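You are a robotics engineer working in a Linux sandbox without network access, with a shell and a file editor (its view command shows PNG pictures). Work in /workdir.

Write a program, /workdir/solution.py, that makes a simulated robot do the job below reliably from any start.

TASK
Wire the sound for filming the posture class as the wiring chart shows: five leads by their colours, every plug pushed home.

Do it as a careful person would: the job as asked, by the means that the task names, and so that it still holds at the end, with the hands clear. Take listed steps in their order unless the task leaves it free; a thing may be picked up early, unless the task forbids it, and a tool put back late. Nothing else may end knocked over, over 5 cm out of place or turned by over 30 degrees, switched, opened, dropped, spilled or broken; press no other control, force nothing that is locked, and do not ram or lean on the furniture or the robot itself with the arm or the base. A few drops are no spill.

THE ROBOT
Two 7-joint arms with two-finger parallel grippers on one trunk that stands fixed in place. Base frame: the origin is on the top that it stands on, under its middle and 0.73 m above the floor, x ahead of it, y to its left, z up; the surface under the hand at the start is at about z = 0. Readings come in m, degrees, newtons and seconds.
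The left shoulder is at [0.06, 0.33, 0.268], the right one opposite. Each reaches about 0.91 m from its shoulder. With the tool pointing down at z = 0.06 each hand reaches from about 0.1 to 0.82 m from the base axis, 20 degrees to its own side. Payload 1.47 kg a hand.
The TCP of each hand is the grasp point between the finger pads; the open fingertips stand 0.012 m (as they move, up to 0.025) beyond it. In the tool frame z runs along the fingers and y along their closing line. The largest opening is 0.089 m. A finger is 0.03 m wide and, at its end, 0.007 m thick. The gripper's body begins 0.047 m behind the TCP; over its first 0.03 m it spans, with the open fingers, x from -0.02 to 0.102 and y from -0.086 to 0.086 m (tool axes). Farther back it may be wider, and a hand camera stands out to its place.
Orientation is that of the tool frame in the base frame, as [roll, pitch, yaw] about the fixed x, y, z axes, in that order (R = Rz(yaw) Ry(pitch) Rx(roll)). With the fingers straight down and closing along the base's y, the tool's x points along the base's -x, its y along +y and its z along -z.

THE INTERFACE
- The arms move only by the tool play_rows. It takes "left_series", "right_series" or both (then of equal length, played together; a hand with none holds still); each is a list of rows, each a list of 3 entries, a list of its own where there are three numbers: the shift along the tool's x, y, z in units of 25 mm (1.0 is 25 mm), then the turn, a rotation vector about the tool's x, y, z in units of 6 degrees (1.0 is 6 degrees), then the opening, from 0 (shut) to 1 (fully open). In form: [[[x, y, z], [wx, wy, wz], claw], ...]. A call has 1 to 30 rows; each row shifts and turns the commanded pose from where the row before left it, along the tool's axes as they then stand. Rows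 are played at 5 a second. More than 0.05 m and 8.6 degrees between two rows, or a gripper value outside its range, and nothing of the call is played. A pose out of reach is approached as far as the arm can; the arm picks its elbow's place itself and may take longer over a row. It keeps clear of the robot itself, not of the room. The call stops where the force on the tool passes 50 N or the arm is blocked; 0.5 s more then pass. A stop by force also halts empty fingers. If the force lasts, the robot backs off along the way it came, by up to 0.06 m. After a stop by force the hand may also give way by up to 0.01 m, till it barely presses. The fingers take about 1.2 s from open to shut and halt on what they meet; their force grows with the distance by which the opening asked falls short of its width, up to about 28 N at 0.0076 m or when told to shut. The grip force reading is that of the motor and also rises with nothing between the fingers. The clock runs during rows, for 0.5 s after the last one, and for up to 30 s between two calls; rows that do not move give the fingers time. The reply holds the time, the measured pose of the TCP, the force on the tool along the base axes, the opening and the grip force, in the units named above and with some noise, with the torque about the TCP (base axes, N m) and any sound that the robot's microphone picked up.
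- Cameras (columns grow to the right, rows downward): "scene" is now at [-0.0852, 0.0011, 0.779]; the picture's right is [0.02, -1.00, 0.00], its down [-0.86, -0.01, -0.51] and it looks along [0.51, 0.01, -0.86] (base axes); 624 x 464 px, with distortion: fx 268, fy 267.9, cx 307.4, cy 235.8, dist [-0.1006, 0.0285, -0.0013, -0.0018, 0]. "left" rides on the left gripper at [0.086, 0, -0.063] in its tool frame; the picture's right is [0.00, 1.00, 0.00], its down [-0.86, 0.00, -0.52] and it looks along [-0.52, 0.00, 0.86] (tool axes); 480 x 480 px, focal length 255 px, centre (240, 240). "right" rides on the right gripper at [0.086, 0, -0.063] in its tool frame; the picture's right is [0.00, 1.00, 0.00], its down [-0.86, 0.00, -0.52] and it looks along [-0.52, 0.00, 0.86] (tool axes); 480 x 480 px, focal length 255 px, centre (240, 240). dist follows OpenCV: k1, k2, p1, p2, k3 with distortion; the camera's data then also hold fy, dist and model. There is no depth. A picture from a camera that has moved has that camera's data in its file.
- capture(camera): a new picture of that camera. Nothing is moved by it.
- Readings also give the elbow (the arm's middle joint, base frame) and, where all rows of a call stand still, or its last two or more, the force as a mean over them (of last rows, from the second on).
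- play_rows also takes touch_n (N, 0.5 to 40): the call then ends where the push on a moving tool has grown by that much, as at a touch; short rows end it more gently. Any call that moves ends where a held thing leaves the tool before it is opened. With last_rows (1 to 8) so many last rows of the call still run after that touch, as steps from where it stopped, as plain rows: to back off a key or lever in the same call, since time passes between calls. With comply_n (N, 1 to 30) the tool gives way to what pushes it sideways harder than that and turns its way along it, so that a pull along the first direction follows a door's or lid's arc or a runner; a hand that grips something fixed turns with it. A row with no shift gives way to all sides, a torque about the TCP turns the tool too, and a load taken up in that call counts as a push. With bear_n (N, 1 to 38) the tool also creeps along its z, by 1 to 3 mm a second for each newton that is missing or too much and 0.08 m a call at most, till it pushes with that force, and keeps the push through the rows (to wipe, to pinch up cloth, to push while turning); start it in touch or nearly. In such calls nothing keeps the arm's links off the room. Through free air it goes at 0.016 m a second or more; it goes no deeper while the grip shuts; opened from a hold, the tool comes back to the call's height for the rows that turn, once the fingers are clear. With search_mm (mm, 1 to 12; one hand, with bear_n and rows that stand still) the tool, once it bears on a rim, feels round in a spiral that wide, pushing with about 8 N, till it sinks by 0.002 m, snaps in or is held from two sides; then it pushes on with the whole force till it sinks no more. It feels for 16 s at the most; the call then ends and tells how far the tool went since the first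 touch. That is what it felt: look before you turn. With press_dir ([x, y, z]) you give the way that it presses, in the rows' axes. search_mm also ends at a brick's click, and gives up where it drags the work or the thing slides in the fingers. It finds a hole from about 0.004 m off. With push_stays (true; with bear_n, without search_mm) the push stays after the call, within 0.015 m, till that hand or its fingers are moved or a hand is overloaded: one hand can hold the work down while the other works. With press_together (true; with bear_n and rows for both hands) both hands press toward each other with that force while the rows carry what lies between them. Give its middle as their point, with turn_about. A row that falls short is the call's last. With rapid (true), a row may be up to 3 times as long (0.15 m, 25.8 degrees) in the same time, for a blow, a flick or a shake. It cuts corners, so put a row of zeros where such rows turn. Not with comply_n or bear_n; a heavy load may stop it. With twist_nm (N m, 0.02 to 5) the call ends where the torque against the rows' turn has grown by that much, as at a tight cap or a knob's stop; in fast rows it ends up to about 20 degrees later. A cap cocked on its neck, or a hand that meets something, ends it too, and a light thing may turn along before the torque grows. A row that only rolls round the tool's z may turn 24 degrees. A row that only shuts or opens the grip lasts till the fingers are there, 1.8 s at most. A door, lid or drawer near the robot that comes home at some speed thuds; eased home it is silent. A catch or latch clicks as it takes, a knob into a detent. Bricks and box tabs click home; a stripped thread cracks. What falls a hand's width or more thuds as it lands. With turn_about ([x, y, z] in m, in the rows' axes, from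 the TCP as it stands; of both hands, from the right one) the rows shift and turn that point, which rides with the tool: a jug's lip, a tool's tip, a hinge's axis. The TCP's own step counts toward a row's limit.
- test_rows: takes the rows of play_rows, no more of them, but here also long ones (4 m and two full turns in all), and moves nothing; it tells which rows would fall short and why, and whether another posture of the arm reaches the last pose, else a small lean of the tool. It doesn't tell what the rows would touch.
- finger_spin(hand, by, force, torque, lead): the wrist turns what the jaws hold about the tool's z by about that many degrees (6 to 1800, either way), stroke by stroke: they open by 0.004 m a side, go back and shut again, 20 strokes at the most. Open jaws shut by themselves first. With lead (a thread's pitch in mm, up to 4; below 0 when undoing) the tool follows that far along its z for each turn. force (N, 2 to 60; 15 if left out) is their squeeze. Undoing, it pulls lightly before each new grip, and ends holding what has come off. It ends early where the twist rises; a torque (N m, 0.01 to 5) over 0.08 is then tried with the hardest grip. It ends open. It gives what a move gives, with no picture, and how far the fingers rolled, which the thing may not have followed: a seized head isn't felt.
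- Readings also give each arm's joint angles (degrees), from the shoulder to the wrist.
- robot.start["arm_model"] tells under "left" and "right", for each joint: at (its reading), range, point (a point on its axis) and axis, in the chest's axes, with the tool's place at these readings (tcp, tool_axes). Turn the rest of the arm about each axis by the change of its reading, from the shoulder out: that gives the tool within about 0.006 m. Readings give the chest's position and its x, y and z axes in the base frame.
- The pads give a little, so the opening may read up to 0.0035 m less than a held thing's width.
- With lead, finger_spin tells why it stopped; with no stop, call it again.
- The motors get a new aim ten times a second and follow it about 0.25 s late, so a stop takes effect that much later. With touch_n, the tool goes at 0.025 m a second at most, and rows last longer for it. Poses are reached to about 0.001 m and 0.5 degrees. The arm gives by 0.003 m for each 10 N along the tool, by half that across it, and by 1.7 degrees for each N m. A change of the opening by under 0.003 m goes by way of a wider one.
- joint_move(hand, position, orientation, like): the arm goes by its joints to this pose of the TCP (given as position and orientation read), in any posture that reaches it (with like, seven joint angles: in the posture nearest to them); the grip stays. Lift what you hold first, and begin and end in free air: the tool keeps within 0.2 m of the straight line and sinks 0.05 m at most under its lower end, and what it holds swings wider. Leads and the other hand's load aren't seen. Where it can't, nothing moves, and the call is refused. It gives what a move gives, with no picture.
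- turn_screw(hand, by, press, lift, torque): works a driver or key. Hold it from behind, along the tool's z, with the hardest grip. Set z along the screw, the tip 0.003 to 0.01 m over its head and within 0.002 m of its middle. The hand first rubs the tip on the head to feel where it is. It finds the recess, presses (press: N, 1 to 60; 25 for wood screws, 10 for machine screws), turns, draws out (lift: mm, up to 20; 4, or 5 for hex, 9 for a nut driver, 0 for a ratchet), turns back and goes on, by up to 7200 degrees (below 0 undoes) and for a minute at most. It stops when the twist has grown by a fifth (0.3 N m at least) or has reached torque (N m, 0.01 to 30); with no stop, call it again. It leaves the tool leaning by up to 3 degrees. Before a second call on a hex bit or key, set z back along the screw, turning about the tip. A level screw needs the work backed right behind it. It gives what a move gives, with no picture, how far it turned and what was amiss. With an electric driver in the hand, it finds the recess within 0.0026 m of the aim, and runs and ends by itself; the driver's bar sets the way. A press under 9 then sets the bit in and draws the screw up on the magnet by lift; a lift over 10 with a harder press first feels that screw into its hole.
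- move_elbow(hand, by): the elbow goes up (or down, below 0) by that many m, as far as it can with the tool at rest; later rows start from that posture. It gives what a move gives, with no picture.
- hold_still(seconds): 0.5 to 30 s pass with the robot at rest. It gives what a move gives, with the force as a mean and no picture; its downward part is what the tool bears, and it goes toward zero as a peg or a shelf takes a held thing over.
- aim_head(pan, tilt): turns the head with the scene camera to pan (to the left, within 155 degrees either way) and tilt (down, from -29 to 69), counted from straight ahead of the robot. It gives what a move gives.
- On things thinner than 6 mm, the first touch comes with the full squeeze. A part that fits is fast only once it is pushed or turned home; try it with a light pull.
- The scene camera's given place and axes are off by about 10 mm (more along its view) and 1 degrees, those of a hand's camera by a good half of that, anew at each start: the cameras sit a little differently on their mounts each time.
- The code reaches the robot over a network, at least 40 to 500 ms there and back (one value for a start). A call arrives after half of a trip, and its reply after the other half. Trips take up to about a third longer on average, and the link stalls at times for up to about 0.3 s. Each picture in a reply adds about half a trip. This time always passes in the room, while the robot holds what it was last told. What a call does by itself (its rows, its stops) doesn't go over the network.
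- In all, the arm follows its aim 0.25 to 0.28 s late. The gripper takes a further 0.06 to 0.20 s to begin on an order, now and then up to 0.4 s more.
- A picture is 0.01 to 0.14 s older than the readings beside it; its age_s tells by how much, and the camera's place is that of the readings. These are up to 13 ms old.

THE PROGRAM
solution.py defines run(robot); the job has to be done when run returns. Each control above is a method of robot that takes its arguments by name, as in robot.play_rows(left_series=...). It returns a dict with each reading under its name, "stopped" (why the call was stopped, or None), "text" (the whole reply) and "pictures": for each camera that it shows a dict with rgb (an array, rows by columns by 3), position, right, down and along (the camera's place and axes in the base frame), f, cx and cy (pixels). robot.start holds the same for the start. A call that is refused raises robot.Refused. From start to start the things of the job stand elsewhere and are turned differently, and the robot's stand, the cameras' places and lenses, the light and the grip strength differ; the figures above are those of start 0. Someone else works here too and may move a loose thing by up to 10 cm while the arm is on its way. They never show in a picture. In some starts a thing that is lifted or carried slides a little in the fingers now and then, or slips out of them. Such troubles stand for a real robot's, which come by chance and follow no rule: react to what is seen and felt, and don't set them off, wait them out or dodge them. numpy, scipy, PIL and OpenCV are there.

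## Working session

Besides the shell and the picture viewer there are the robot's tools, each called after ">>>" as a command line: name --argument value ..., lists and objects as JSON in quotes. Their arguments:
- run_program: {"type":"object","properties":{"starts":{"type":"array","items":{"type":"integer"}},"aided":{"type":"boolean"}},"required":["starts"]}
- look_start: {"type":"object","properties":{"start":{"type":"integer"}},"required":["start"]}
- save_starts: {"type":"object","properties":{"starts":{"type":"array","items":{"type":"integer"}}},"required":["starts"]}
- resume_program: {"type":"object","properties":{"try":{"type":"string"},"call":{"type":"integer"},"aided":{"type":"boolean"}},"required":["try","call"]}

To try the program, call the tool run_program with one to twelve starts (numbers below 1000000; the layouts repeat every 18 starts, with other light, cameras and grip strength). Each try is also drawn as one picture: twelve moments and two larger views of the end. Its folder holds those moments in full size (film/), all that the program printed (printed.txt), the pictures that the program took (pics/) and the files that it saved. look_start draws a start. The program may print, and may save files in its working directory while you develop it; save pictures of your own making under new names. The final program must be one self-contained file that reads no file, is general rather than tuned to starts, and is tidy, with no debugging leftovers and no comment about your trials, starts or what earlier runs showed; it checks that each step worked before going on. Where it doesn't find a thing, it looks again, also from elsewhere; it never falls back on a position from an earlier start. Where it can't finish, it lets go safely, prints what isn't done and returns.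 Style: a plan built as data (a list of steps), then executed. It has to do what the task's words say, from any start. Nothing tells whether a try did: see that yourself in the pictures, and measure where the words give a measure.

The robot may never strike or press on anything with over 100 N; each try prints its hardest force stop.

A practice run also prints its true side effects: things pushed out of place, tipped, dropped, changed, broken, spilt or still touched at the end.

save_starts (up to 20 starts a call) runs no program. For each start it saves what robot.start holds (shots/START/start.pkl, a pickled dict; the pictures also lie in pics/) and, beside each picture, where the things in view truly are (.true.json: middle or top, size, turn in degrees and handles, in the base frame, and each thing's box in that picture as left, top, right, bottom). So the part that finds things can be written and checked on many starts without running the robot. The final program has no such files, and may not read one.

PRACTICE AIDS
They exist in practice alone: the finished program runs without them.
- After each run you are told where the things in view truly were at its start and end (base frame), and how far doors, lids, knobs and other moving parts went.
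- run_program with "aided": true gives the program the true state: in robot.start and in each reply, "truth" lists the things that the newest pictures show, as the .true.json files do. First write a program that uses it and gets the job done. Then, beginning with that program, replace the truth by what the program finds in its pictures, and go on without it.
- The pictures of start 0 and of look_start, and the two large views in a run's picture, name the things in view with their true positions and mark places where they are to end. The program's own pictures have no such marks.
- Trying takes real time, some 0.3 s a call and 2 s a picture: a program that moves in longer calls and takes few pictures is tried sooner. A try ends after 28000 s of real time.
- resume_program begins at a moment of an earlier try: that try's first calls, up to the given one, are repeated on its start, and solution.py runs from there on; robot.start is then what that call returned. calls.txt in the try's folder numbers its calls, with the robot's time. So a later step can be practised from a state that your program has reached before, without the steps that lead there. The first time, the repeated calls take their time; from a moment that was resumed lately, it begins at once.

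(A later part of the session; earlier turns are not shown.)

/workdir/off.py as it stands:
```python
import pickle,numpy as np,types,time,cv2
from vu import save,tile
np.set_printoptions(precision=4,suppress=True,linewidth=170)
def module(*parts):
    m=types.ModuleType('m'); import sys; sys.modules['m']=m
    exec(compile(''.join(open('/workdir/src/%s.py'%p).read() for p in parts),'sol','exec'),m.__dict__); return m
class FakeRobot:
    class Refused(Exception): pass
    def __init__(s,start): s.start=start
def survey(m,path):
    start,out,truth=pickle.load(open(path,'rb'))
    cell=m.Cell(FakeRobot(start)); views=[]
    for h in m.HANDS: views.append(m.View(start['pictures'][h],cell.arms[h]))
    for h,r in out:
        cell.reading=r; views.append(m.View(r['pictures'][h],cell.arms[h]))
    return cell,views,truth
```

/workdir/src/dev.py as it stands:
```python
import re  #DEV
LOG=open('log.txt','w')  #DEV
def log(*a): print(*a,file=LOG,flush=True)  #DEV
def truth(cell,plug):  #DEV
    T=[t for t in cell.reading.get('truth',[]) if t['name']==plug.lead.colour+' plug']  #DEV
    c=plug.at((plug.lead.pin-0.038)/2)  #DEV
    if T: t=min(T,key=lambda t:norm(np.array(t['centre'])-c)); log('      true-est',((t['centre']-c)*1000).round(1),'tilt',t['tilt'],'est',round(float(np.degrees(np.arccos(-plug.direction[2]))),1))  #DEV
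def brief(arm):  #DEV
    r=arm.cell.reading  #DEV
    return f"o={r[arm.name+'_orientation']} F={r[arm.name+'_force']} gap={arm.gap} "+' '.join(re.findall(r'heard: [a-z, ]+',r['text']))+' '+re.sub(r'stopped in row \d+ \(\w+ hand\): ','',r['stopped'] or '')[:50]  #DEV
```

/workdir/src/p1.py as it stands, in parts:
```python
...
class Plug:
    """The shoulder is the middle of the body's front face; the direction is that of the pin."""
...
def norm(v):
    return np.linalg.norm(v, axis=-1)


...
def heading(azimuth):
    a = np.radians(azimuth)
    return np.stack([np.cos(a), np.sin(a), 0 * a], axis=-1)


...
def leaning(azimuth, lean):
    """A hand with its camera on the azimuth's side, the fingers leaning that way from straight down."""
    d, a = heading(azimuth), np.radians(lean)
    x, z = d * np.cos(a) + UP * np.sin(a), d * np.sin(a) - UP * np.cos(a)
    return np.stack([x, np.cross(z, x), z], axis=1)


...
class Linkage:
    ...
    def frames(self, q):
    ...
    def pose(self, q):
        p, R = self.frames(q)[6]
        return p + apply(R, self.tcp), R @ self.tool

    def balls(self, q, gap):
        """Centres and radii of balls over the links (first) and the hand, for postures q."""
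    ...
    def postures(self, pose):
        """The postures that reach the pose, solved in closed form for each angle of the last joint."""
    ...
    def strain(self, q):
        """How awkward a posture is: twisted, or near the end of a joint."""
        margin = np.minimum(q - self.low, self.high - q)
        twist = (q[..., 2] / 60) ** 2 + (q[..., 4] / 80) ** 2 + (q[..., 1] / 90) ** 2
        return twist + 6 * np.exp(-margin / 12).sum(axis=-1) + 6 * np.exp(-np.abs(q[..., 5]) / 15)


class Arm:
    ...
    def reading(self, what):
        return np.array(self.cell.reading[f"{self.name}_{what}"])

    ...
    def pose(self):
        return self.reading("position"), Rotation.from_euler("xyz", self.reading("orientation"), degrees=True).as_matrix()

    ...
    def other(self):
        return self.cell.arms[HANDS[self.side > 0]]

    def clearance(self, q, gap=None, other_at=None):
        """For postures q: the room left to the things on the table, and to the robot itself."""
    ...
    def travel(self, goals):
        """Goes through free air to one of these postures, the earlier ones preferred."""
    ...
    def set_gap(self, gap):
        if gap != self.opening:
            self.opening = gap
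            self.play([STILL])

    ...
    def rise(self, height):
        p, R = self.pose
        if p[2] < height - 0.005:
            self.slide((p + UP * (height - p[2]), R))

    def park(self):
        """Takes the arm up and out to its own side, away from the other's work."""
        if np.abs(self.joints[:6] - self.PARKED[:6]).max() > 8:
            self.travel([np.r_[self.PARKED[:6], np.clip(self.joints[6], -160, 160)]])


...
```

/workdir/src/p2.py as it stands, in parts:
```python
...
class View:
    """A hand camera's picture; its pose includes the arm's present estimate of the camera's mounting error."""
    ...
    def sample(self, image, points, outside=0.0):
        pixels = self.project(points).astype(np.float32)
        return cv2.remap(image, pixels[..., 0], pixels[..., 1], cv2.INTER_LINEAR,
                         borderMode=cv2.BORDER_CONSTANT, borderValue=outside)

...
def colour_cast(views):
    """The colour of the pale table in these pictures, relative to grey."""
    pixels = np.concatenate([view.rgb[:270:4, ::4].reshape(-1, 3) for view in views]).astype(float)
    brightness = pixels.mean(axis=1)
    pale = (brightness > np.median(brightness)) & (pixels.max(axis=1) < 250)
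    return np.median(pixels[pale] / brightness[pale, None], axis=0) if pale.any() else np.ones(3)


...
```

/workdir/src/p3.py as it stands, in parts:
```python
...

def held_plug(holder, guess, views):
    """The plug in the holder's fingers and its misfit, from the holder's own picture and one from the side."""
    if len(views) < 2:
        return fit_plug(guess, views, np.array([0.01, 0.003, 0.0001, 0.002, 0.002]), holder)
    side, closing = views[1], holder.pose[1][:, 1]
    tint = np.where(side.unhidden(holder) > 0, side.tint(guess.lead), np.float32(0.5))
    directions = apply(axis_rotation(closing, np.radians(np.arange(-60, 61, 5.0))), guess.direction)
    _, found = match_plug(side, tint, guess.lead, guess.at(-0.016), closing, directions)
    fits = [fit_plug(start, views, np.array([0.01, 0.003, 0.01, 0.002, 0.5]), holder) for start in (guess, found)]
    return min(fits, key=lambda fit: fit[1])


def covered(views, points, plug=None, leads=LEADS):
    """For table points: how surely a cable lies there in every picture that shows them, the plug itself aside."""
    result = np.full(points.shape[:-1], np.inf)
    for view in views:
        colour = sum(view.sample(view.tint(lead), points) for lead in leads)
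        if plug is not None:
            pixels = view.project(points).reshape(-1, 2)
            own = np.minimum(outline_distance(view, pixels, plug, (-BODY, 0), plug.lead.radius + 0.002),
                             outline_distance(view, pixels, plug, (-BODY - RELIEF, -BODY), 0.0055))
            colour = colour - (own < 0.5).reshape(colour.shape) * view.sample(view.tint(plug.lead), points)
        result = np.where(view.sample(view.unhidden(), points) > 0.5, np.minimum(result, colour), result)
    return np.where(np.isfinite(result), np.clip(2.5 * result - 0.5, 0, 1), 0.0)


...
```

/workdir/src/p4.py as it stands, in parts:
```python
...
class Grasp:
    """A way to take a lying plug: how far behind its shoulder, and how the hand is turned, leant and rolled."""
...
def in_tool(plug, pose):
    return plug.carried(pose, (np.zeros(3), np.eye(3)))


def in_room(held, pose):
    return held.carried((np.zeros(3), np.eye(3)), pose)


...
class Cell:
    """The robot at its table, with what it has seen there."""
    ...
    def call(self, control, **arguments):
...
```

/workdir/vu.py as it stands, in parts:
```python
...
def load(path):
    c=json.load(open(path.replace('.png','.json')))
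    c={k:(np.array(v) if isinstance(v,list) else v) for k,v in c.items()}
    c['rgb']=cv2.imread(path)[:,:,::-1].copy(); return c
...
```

```bash
cd /workdir
cat > src/t_probe.py <<'E'
def run(robot):
    import pickle
    cell=Cell(robot); rng=np.random.default_rng(int(abs(robot.start['left_position'][0])*1e4)); out=[]
    for arm in cell.arms.values(): arm.rise(0.28)
    def jm(arm,q):
        p,R=arm.linkage.pose(q)
        try: cell.call('joint_move',hand=arm.name,position=p.tolist(),like=q.tolist(),orientation=Rotation.from_matrix(R).as_euler('xyz',degrees=True).tolist()); return True
        except Refusal: return False
    for arm in cell.arms.values():
      for mode in ('other','own','trunk','hand'):
        try:
            arm.park(); arm.other.park(); arm.set_gap(0.015)
            if mode=='hand': arm.other.go((np.array([.3,-arm.side*.08,.2]),leaning(-90*arm.side,0)))
        except Setback as e: log(e); continue
        n=0
        for k in range(200):
            if n>=(14 if mode=='other' else 7): break
            tgt=np.array({'other':(.06,-.33*arm.side),'own':(.06,.33*arm.side),'trunk':(0,0),'hand':(.3,-arm.side*.08)}[mode])
            az=rng.uniform(-20,80)*arm.side*{'other':1,'own':-1,'trunk':1,'hand':0}[mode] if mode!='hand' else rng.uniform(90,130)*arm.side
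            R=leaning(rng.uniform(0,360),rng.uniform(-40,50)); z=rng.uniform(.1,.2); chain=[]; last=None
            for d in np.arange(.36,.05,-.012):
                q=arm.linkage.postures((np.r_[tgt,z]+heading(az)*d,R))
                if not len(q): break
                c=arm.linkage.strain(q)+(0 if last is None else norm(q-last)/5); q=q[c.argmin()]
                th,ro=arm.clearance(q[None])
                if last is not None and np.abs(q-last).max()>15 or ro[0]<-0.015: break
                if th[0]<.02 or arm.linkage.strain(q)>7:
                    if chain: break
                    continue
                chain.append((q,ro[0])); last=q
            if len(chain)<5 or chain[-1][1]>0.02 or max(c[1] for c in chain)<0.035: continue
            i0=int(np.argmax([min(c[1],.09)+i*1e-5 for i,c in enumerate(chain)]))
            try: arm.travel([chain[i0][0]])
            except Setback: out.append((arm.name,mode,chain[i0][0],arm.other.joints,None)); continue
            n+=1
            for q,ro in chain[:i0:-1]:
                ok=jm(arm,q); out.append((arm.name,mode,q,arm.other.joints,ok))
                if ok: print(mode,round(ro*1000),round(np.abs(arm.joints-q).max()),cell.reading['stopped'] or '',end='; '); jm(arm,chain[i0][0]); break
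            else: print(mode,'none',round(chain[i0][1]*1000),end='; ')
    pickle.dump(out,open('probe.pkl','wb'))
E
python3 build.py t_probe.py 2>&1 | tail -1; cat build.py
```

```text
FileNotFoundError: [Errno 2] No such file or directory: 't_probe.py'
import sys,glob
parts=sorted(glob.glob('/workdir/src/p[0-9].py'))
s=''.join(open(p).read() for p in parts)
if 'final' in sys.argv: s=''.join(l for l in s.splitlines(True) if '#DEV' not in l)
else: s+='\n\n'+open('/workdir/src/dev.py').read()
for a in sys.argv[1:]:
    if a.endswith('.py'): s+='\n'+open(a).read()
open('/workdir/solution.py','w').write(s); compile(s,'s','exec'); print(s.count('\n'),'lines')
```

```bash
cd /workdir && python3 build.py src/t_probe.py 2>&1 | tail -1
```

```text
1394 lines
```

>>> run_program --starts '[0,1]' --aided true

```text
start 0: the program ran to its end; ended at 565 s after 425 calls; force stops 0; side effects: none; picture: runs/016_start0/film.png
truly, at the start (base frame, m): red lead middle [0.231, -0.038, 0.003]; red plug middle [0.273, 0.26, 0.007], turned -11.0 degrees; red plug middle [0.193, -0.337, 0.007], turned 171.0 degrees; yellow lead middle [0.179, 0.111, 0.003]; yellow plug middle [0.231, 0.344, 0.006], turned 3.0 degrees; yellow plug middle [0.127, -0.122, 0.006], turned -5.0 degrees; green lead middle [0.365, -0.107, 0.003]; green plug middle [0.362, 0.118, 0.006], turned 4.0 degrees; green plug middle [0.366, -0.33, 0.006], turned 176.0 degrees; blue lead middle [0.278, -0.074, 0.003]; blue plug middle [0.307, 0.136, 0.009], turned 4.0 degrees; blue plug middle [0.284, -0.287, 0.006], turned -179.0 degrees; purple lead middle [0.309, 0.09, 0.003]; purple plug middle [0.301, 0.357, 0.008], turned 179.0 degrees; purple plug middle [0.317, -0.177, 0.008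], turned 166.0 degrees; video camera middle [0.436, -0.179, 0.058], turned -93.0 degrees
truly, at the end (base frame, m): red lead middle [0.231, -0.038, 0.003]; red plug middle [0.273, 0.26, 0.007], turned -11.0 degrees; red plug middle [0.193, -0.337, 0.007], turned 171.0 degrees; yellow lead middle [0.179, 0.111, 0.003]; yellow plug middle [0.231, 0.344, 0.006], turned 3.0 degrees; yellow plug middle [0.127, -0.122, 0.006], turned -5.0 degrees; green lead middle [0.365, -0.107, 0.003]; green plug middle [0.362, 0.118, 0.006], turned 4.0 degrees; green plug middle [0.366, -0.33, 0.006], turned 176.0 degrees; blue lead middle [0.278, -0.074, 0.003]; blue plug middle [0.307, 0.136, 0.009], turned 4.0 degrees; blue plug middle [0.284, -0.287, 0.006], turned -179.0 degrees; purple lead middle [0.309, 0.09, 0.003]; purple plug middle [0.301, 0.357, 0.008], turned 179.0 degrees; purple plug middle [0.317, -0.177, 0.008], turned 166.0 degrees; video camera middle [0.436, -0.179, 0.058], turned -93.0 degrees
other 28 3 ; other 53 2 ; other 26 3 ; other -8 0 ; other -11 1 ; other 10 0 ; other 35 1 ; other -11 2 ; other 29 2 ; other -1 1 ; other 16 3 ; other 39 1 ; other -4 4 ; other 56 2 ; own 16 0 ; own 26 1 ; own 15 1 ; own 14 1 ; own 11 1 ; own 25 1 ; own 31 4 ; trunk -12 2 ; trunk -7 3 ; trunk -4 1 ; trunk -9 1 ; trunk -10 4 ; trunk -10 4 ; trunk -7 3 ; hand -15 3 ; hand -11 0 ; hand -10 0 ; hand -9 0 ; hand 7 5 ; hand -13 6 ; hand -11 2 ; other 66 0 ; other 29 3 ; other 19 5 ; other 45 1 ; other 38 3 ; other 56 3 ; other 55 3 ; other 55 3 ; other 67 4 ; other -5 5 ; other -6 1 ; other -14 5 ; other 31 1 ; other -1 5 ; own 9 1 ; own 15 0 ; own 18 0 ; own 19 1 ; own 16 1 ; own 14 2 ; own 23 1 ; trunk -10 2 ; trunk -4 1 ; trunk -11 1 ; trunk -11 0 ; trunk -9 0 ; trunk -11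 2 ; trunk -4 0 ; hand -5 2 ; hand -8 5 ; hand -6 0 ; hand -14 4 ; hand -11 2 ; hand -14 0 ; hand -15 1 ;

start 1: the program ran to its end; ended at 657 s after 438 calls; force stops 0; side effects: none; picture: runs/016_start1/film.png
truly, at the start (base frame, m): red lead middle [0.26, -0.084, 0.003]; red plug middle [0.28, 0.217, 0.007], turned 170.0 degrees; red plug middle [0.251, -0.385, 0.008], turned 163.0 degrees; yellow lead middle [0.233, 0.11, 0.003]; yellow plug middle [0.295, 0.339, 0.006], turned -9.0 degrees; yellow plug middle [0.173, -0.12, 0.006], turned 148.0 degrees; green lead middle [0.355, -0.095, 0.003]; green plug middle [0.348, 0.13, 0.006], turned 5.0 degrees; green plug middle [0.361, -0.318, 0.006], turned 178.0 degrees; blue lead middle [0.2, -0.101, 0.004]; blue plug middle [0.099, 0.08, 0.006], turned -134.0 degrees; blue plug middle [0.229, -0.309, 0.006], turned -1.0 degrees; purple lead middle [0.316, -0.04, 0.003]; purple plug middle [0.326, 0.227, 0.007], turned 177.0 degrees; purple plug middle [0.309, -0.307, 0.007], turned -1.0 degrees; video camera middle [0.452, -0.245, 0.058], turned -83.0 degrees
truly, at the end (base frame, m): red lead middle [0.26, -0.084, 0.003]; red plug middle [0.28, 0.217, 0.007], turned 170.0 degrees; red plug middle [0.251, -0.385, 0.008], turned 163.0 degrees; yellow lead middle [0.233, 0.11, 0.003]; yellow plug middle [0.295, 0.339, 0.006], turned -9.0 degrees; yellow plug middle [0.173, -0.12, 0.006], turned 148.0 degrees; green lead middle [0.355, -0.095, 0.003]; green plug middle [0.348, 0.13, 0.006], turned 5.0 degrees; green plug middle [0.361, -0.318, 0.006], turned 178.0 degrees; blue lead middle [0.2, -0.101, 0.004]; blue plug middle [0.099, 0.08, 0.006], turned -134.0 degrees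; blue plug middle [0.229, -0.309, 0.006], turned -1.0 degrees; purple lead middle [0.316, -0.04, 0.003]; purple plug middle [0.326, 0.227, 0.007], turned 177.0 degrees; purple plug middle [0.309, -0.307, 0.007], turned -1.0 degrees; music player middle [0.452, 0.101, 0.054], turned -89.0 degrees
other 41 1 ; other -9 3 ; other 24 2 ; other 37 1 ; other -3 1 ; other 29 3 ; other -3 2 ; other 30 3 ; other 31 2 ; other 43 1 ; other 56 2 ; other 35 1 ; other 37 3 ; other -4 2 ; own 22 1 ; own 8 0 ; own 17 0 ; own 17 0 ; own 13 2 ; own 19 1 ; own 15 1 ; trunk -7 2 ; trunk -9 1 ; trunk -5 1 ; trunk -12 0 ; trunk -8 1 ; trunk -9 2 ; trunk -7 1 ; hand -4 0 ; hand -5 1 ; hand -6 1 ; hand -10 0 ; hand -14 3 ; hand -12 2 ; hand -14 5 ; other 7 3 ; other 57 3 ; other 66 0 ; other 54 4 ; other 51 0 ; other 39 3 ; other -12 1 ; other 19 4 ; other -5 2 ; other 40 3 ; other -7 3 ; other 37 2 ; other 28 1 ; other 26 4 ; own 4 1 ; own 11 0 ; own -1 0 ; own 25 0 ; own 12 0 ; own 22 1 ; own 24 1 ; trunk -12 1 ; trunk -8 2 ; trunk -14 1 ; trunk -8 1 ; trunk -6 2 ; trunk -5 0 ; trunk -14 2 ; hand -5 2 ; hand -12 1 ; hand -10 0 ; hand -13 3 ; hand -12 1 ; hand -2 5 ; hand -3 3 ;
```

```bash
cd /workdir && cat > t12.py <<'E'
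from off import *
m=module('p1','p2','p3','p4','dev')
D=[]
for s in (0,1):
    st=pickle.load(open(f'shots/{s}/start.pkl','rb')); cell=m.Cell(FakeRobot(st))
    for h,mode,q,qo,ok in pickle.load(open(f'runs/016_start{s}/probe.pkl','rb')):
        if mode not in('other','own') or ok is None: continue
        a=cell.arms[h]; c,r=a.linkage.balls(q,.015); b=a.other if mode=='other' else a; qb=qo if mode=='other' else q
        R=b.linkage.frames(qb)[0][1]; ax=R@b.linkage.axes[1]; fw=np.cross(ax,m.UP)*b.side; ax=ax*b.side
        fw=np.cross(m.UP,ax)
        if mode=='own': c,r=c[7:],r[7:]
        d=c-b.linkage.shoulder
        D.append((b.name,mode,ok,np.c_[d@fw,d@ax,d[:,2]],r,q))
for name in ('left','right'):
  for mode in ('other','own'):
    print(name,mode)
    S=[d for d in D if d[0]==name and d[1]==mode]
    for i,d in enumerate(S):
        if d[2] and i and not S[i-1][2]:
            P,r=d[3],d[4]; g=np.hypot(P[:,0],P[:,1]); dist=np.hypot(g,np.maximum(P[:,2],0))-r; k=dist.argmin()
            k2=(m.norm(P)-r).argmin()
            print('  col',round(dist[k]*1e3),'#',k+7*(mode=='own'),(P[k]*1e3).round().astype(int).tolist(),'sh',round((m.norm(P)-r)[k2]*1e3),'#',k2+7*(mode=='own'),(P[k2]*1e3).round().astype(int).tolist())
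E
python3 t12.py | tr -d ' ' | awk '/^(left|right)/{printf "\n%s\n",$0;next}{printf "%s  ",$0}' | cut -c1-1100
```

```text
leftother
col133#11[-44,-154,10]sh133#11[-44,-154,10]  col139#9[-76,-141,-5]sh139#9[-76,-141,-5]  col109#43[59,-119,-70]sh115#45[95,-113,-26]  col130#44[2,-159,-53]sh134#45[-14,-165,-28]  col128#33[21,-130,-146]sh133#9[34,-150,-15]  col129#42[-40,-137,-64]sh135#44[-25,-159,-34]  col139#9[10,-160,-23]sh140#9[10,-160,-23]  col143#44[-40,-165,26]sh143#44[-40,-165,26]  col141#9[-25,-161,16]sh141#9[-25,-161,16]  col94#31[24,-96,-158]sh108#11[55,-120,-34]  col124#45[58,-146,21]sh124#45[58,-146,21]  col129#39[21,-137,-98]sh143#11[9,-169,-22]  col142#9[-2,-162,24]sh142#9[-2,-162,24]  col136#9[-101,-119,25]sh136#9[-101,-119,25]  col122#9[-59,-129,25]sh122#9[-59,-129,25]  col121#30[-41,-149,7]sh121#30[-41,-149,7]  col131#45[1,-165,-28]sh134#45[1,-165,-28]  col108#9[18,-129,-52]sh118#9[18,-129,-52]  col140#30[29,-171,-38]sh144#30[29,-171,-38]  col128#30[-38,-158,9]sh128#30[-38,-158,9]  col116#30[67,-135,-42]sh122#30[67,-135,-42]  col132#9[73,-136,-75]sh149#15[73,-161,113]  
leftown
col76#43[-99,-13,-28]sh77#11[-99,28,19]  col86#42[-99,-18,-64]sh96#44[-119,4,-38]  col75#24[-81,-24,-42]sh80#28[-102,-13,-20]  col74#9[-64,70,14]sh74#9[-64,70,14]  col71#34[-79,-5,-111]sh75#11[-102,-15,5]  col85#9[-82,-69,-13]sh86#9[-82,-69,-13]  col90#33[59,-74,-85]sh100#9[75,-84,46]  col82#28[-103,24,-43]sh88#29[-114,6,-25]  col68#11[-89,-28,22]sh68#11[-89,-28,22]  col77#9[-57,82,-26]sh81#9[-57,82,-26]  col77#9[-74,66,5]sh77#9[-74,66,5]  col73#30[-99,-23,33]sh73#30[-99,-23,33]  col79#33[-24,80,-163]sh92#9[-41,101,-33]  col75#29[-101,-16,17]sh75#29[-101,-16,17]  
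rightother
col149#15[-113,-149,94]sh149#15[-113,-149,94]  col126#45[28,-158,-40]sh131#45[28,-158,-40]  col158#15[-97,-164,105]sh158#15[-97,-164,105]  col77#9[-75,-64,-86]sh109#9[-75,-64,-86]  col151#15[99,-149,112]sh151#15[99,-149,112]  col133#11[-25,-160,-46]sh140#11[-25,-160,-46]  col142#45[-50,-163,44]sh142#45[-50,-163,44]  col94#9[3,-116,-76]sh117#9[3,-116,-76]  col139#11[-26,-165,-21]sh140#11[-26,-165,-21]  col126#45[-74,-141,-40]sh131#45[-74,-141,-40]  col126#33[26,-127,-100]sh137#9[36,-152,31]  col107#36[64,-95,-137]sh110#9[71,-110,-13]  col146#11[-69,-160,-27]sh148#11[-69,-160,-27]  col128#30[-37,-158,-8]sh129#30[-37,-158,-8]  col115#9[-66,-120,-103]sh138#15[-65,-169,81]  col170#8[36,-173,139]sh170#8[36,-173,139]  col147#9[24,-168,-59]sh152#14[50,-178,93]  col130#16[-2,-134,-130]sh142#11[-27,-168,-7]  col133#30[54,-158,-12]sh134#30[54,-158,-12]  col154#14[-33,-189,82]sh154#14[-33,-189,82]  col118#31[16,-121,-124]sh143#11[13,-171,-4]  
rightown
col69#9[91,-10,1]sh69#9[91,-10,1]  col75#9[89,-36,8]sh75#9[89,-36,8]  col78#26[87,-6,-74]sh85#9[92,-51,19]  col79#18[40,72,-133]sh81#9[56,86,-2]  col76#11[103,-4,12]sh76#11[103,-4,12]  col74#11[96,4,35]sh74#11[96,4,35]  col83#29[112,-12,-15]sh84#29[112,-12,-15]  col64#9[78,36,-42]sh73#9[78,36,-42]  col71#11[96,-23,12]sh71#11[96,-23,12]  col59#9[77,-25,-26]sh63#9[77,-25,-26]  col85#9[101,-36,-69]sh106#9[101,-36,-69]  col72#29[99,3,17]sh72#29[99,3,17]  col82#31[81,-28,-139]sh90#11[115,-23,-13]  col84#39[91,-17,-57]sh87#44[116,8,-10]  
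```

```bash
cd /workdir
cp -r src src_v2
python3 - <<'E'
s=open('src/p3.py').read()
a=s.index('def held_plug('); b=s.index('def covered(')
s=s[:a]+'''def held_plug(view, guess):
    """The plug between the pads, from both ends of its body in the holding hand's picture; None if they do not show.

    The ends give its place along its axis, and their distance in the picture tells how deep it sits in the fingers.
    """
    lead, side, step = guess.lead, view.hand_pose[1][:, 1], 0.0002
    front = np.cross(guess.direction, side)
    along, tint = np.arange(-BODY - 0.014, 0.014, step), view.tint(lead)

    def strips(across):
        rim = lead.radius * (across[:, None] * side + np.sqrt(1 - across[:, None] ** 2) * front)
        return view.sample(tint, guess.at(along)[:, None] + rim)

    def edge(profile, sign, near, reach):
        rise = sign * np.convolve(profile, np.r_[np.ones(8), 0, -np.ones(8)] / 8, "same") * (np.abs(along - near) < reach)
        weights = np.maximum(rise - 0.7 * rise.max(), 0) * (np.abs(along - along[rise.argmax()]) < 0.002)
        return (weights @ along / weights.sum() if rise.max() > 0.25 else np.nan)

    middle = strips(np.linspace(-0.8, 0.8, 13))
    shoulder = edge(np.quantile(middle, 0.6, axis=1), -1, 0.0, 0.012)
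    if np.isnan(shoulder):
        return None
    tail = edge(strips(np.array([-0.8, -0.72, 0.72, 0.8])).mean(axis=1), 1, shoulder - BODY, 0.004)
    offsets = np.linspace(-1.8, 1.8, 73) * lead.radius
    band = view.sample(tint, guess.at(shoulder - np.arange(0.001, 0.003, 0.0005))[:, None] + offsets[:, None] * side).mean(axis=0)
    return shoulder, tail, band @ offsets / band.sum()


'''+s[b:]
open('src/p3.py','w').write(s)
E
cat > t13.py <<'E'
from off import *
from vu import load
import re,sys
m=module('p1','p2','p3','p4','dev')
R={}
for f in open('hover.txt').read().split():
    s=int(f.split('start')[1].split('/')[0]); h='left' if 'left' in f else 'right'
    st=pickle.load(open(f'shots/{s}/start.pkl','rb')); cell=m.Cell(FakeRobot(st)); arm=cell.arms[h]
    l=[l for l in open(f'runs/011_start{s}/log.txt') if l.startswith('[array')][0]
    arm.mount=np.array([float(x) for x in re.findall(r'-?\d+\.\d*',l)]).reshape(2,6)[int(h=='right')]/[1e3,1e3,1e3,57,57,57]
    v0=m.View(st['pictures'][h],arm); arm.white=m.colour_cast([m.View(load(g),arm) for g in __import__('glob').glob(f'runs/011_start{s}/pics/0[0-3]?_{h}.png')]); v=m.View(load(f),arm)
    Rt=v.given_axes@v0.given_axes.T@arm.pose[1]; p=v.given_place-Rt@arm.pose[1].T@(v0.given_place-arm.pose[0]); v.hand_pose=(p,Rt)
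    best=None
    for lead in m.LEADS:
        pl=m.Plug(lead,np.array([0,0,lead.radius]),np.array([1.,0,0])); g=m.in_room(m.in_tool(pl,m.Grasp().pose(pl)),(p,Rt))
        sc=v.sample(v.tint(lead),g.at(np.linspace(-.02,-.005,9))[None]+Rt[:,1]*.003).mean()
        if best is None or sc>best[0]: best=sc,g
    r=m.held_plug(v,best[1])
    R.setdefault((s,h[0]),[]).append(best[1].lead.colour[0]+('-' if r is None else '%.1f/%.1f/%.1f'%(r[0]*1e3,(r[0]-r[1])*1e3,r[2]*1e3)))
for k,v in R.items(): print(k,' '.join(v))
E
python3 t13.py
```

```text
(0, 'l') g1.7/29.4/-0.5 g-1.1/29.1/-0.4 g-0.5/29.1/-0.1 r2.2/30.3/0.6 y1.7/29.9/0.0
(0, 'r') r3.0/30.1/0.2 r- p1.2/nan/-0.3 p3.6/nan/0.4 y4.9/30.1/-0.3 y3.5/29.6/1.6 y1.4/29.6/-0.0
(1, 'l') g1.1/28.7/0.1 p0.9/29.3/0.1 p1.7/29.2/-0.5 p2.3/29.3/0.3 p2.8/29.8/-0.4 r3.0/29.8/0.0 y1.5/29.6/0.8 y2.9/30.5/0.4 y2.0/30.0/-0.5 y1.6/30.0/0.2
(1, 'r') p1.2/nan/0.8 y3.0/nan/-0.4 y2.3/nan/-0.7
(13, 'l') g0.2/29.5/0.4 g1.3/29.8/0.8 g2.5/29.9/1.2 g2.3/29.6/1.3 g2.8/29.7/1.1 r1.6/30.1/0.5 p2.4/30.1/0.5 p3.6/30.3/1.6 b2.4/30.1/0.5 b1.9/nan/1.2 y1.4/29.8/0.9 y3.3/30.0/-2.3 y3.0/31.6/0.9
(13, 'r') r2.3/29.9/1.1 r1.3/29.6/0.2 r3.6/30.1/-0.1 r0.2/29.9/0.2 r3.4/29.8/0.1
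(16, 'r') g2.5/nan/-0.7 g3.2/nan/-1.3 r1.8/29.6/0.5 p3.0/nan/-0.3
(16, 'l') g4.0/nan/-1.1 g3.8/nan/-0.0 g3.1/nan/0.4 b1.4/nan/-0.7 b2.9/nan/-0.5 b2.8/nan/0.2 b2.5/nan/-0.8 b5.0/nan/-0.5 b3.3/nan/-1.2 r2.6/29.6/-0.7 r2.9/30.2/-0.2 r2.8/29.5/0.7 r2.2/29.1/-0.5 r1.7/29.2/-0.1 p4.5/nan/-0.0 p1.8/29.3/-0.2 p3.0/nan/-0.8
(5, 'l') g-0.1/nan/0.2 g4.8/nan/0.0 g1.2/nan/0.3 g1.4/nan/-0.0 g3.9/nan/0.5 p4.1/30.0/0.5 r1.7/29.9/-0.2 r6.7/30.0/5.4 b2.0/nan/-0.2 b3.7/nan/-0.5 b2.5/nan/-0.3 b2.6/nan/0.5 y4.6/nan/-1.1 y3.4/nan/0.2 y0.8/nan/0.0 y5.6/nan/0.8
(5, 'r') p5.4/nan/0.3 p4.5/30.5/0.3 p3.4/30.7/0.0 p3.7/30.8/0.9 r3.9/30.5/-0.4 r2.1/30.3/1.6 b3.5/nan/0.7 y3.2/30.3/0.4 y2.9/30.2/1.0
(6, 'l') g1.2/28.8/-0.1 r3.0/29.7/-0.3 b4.2/nan/0.4
```

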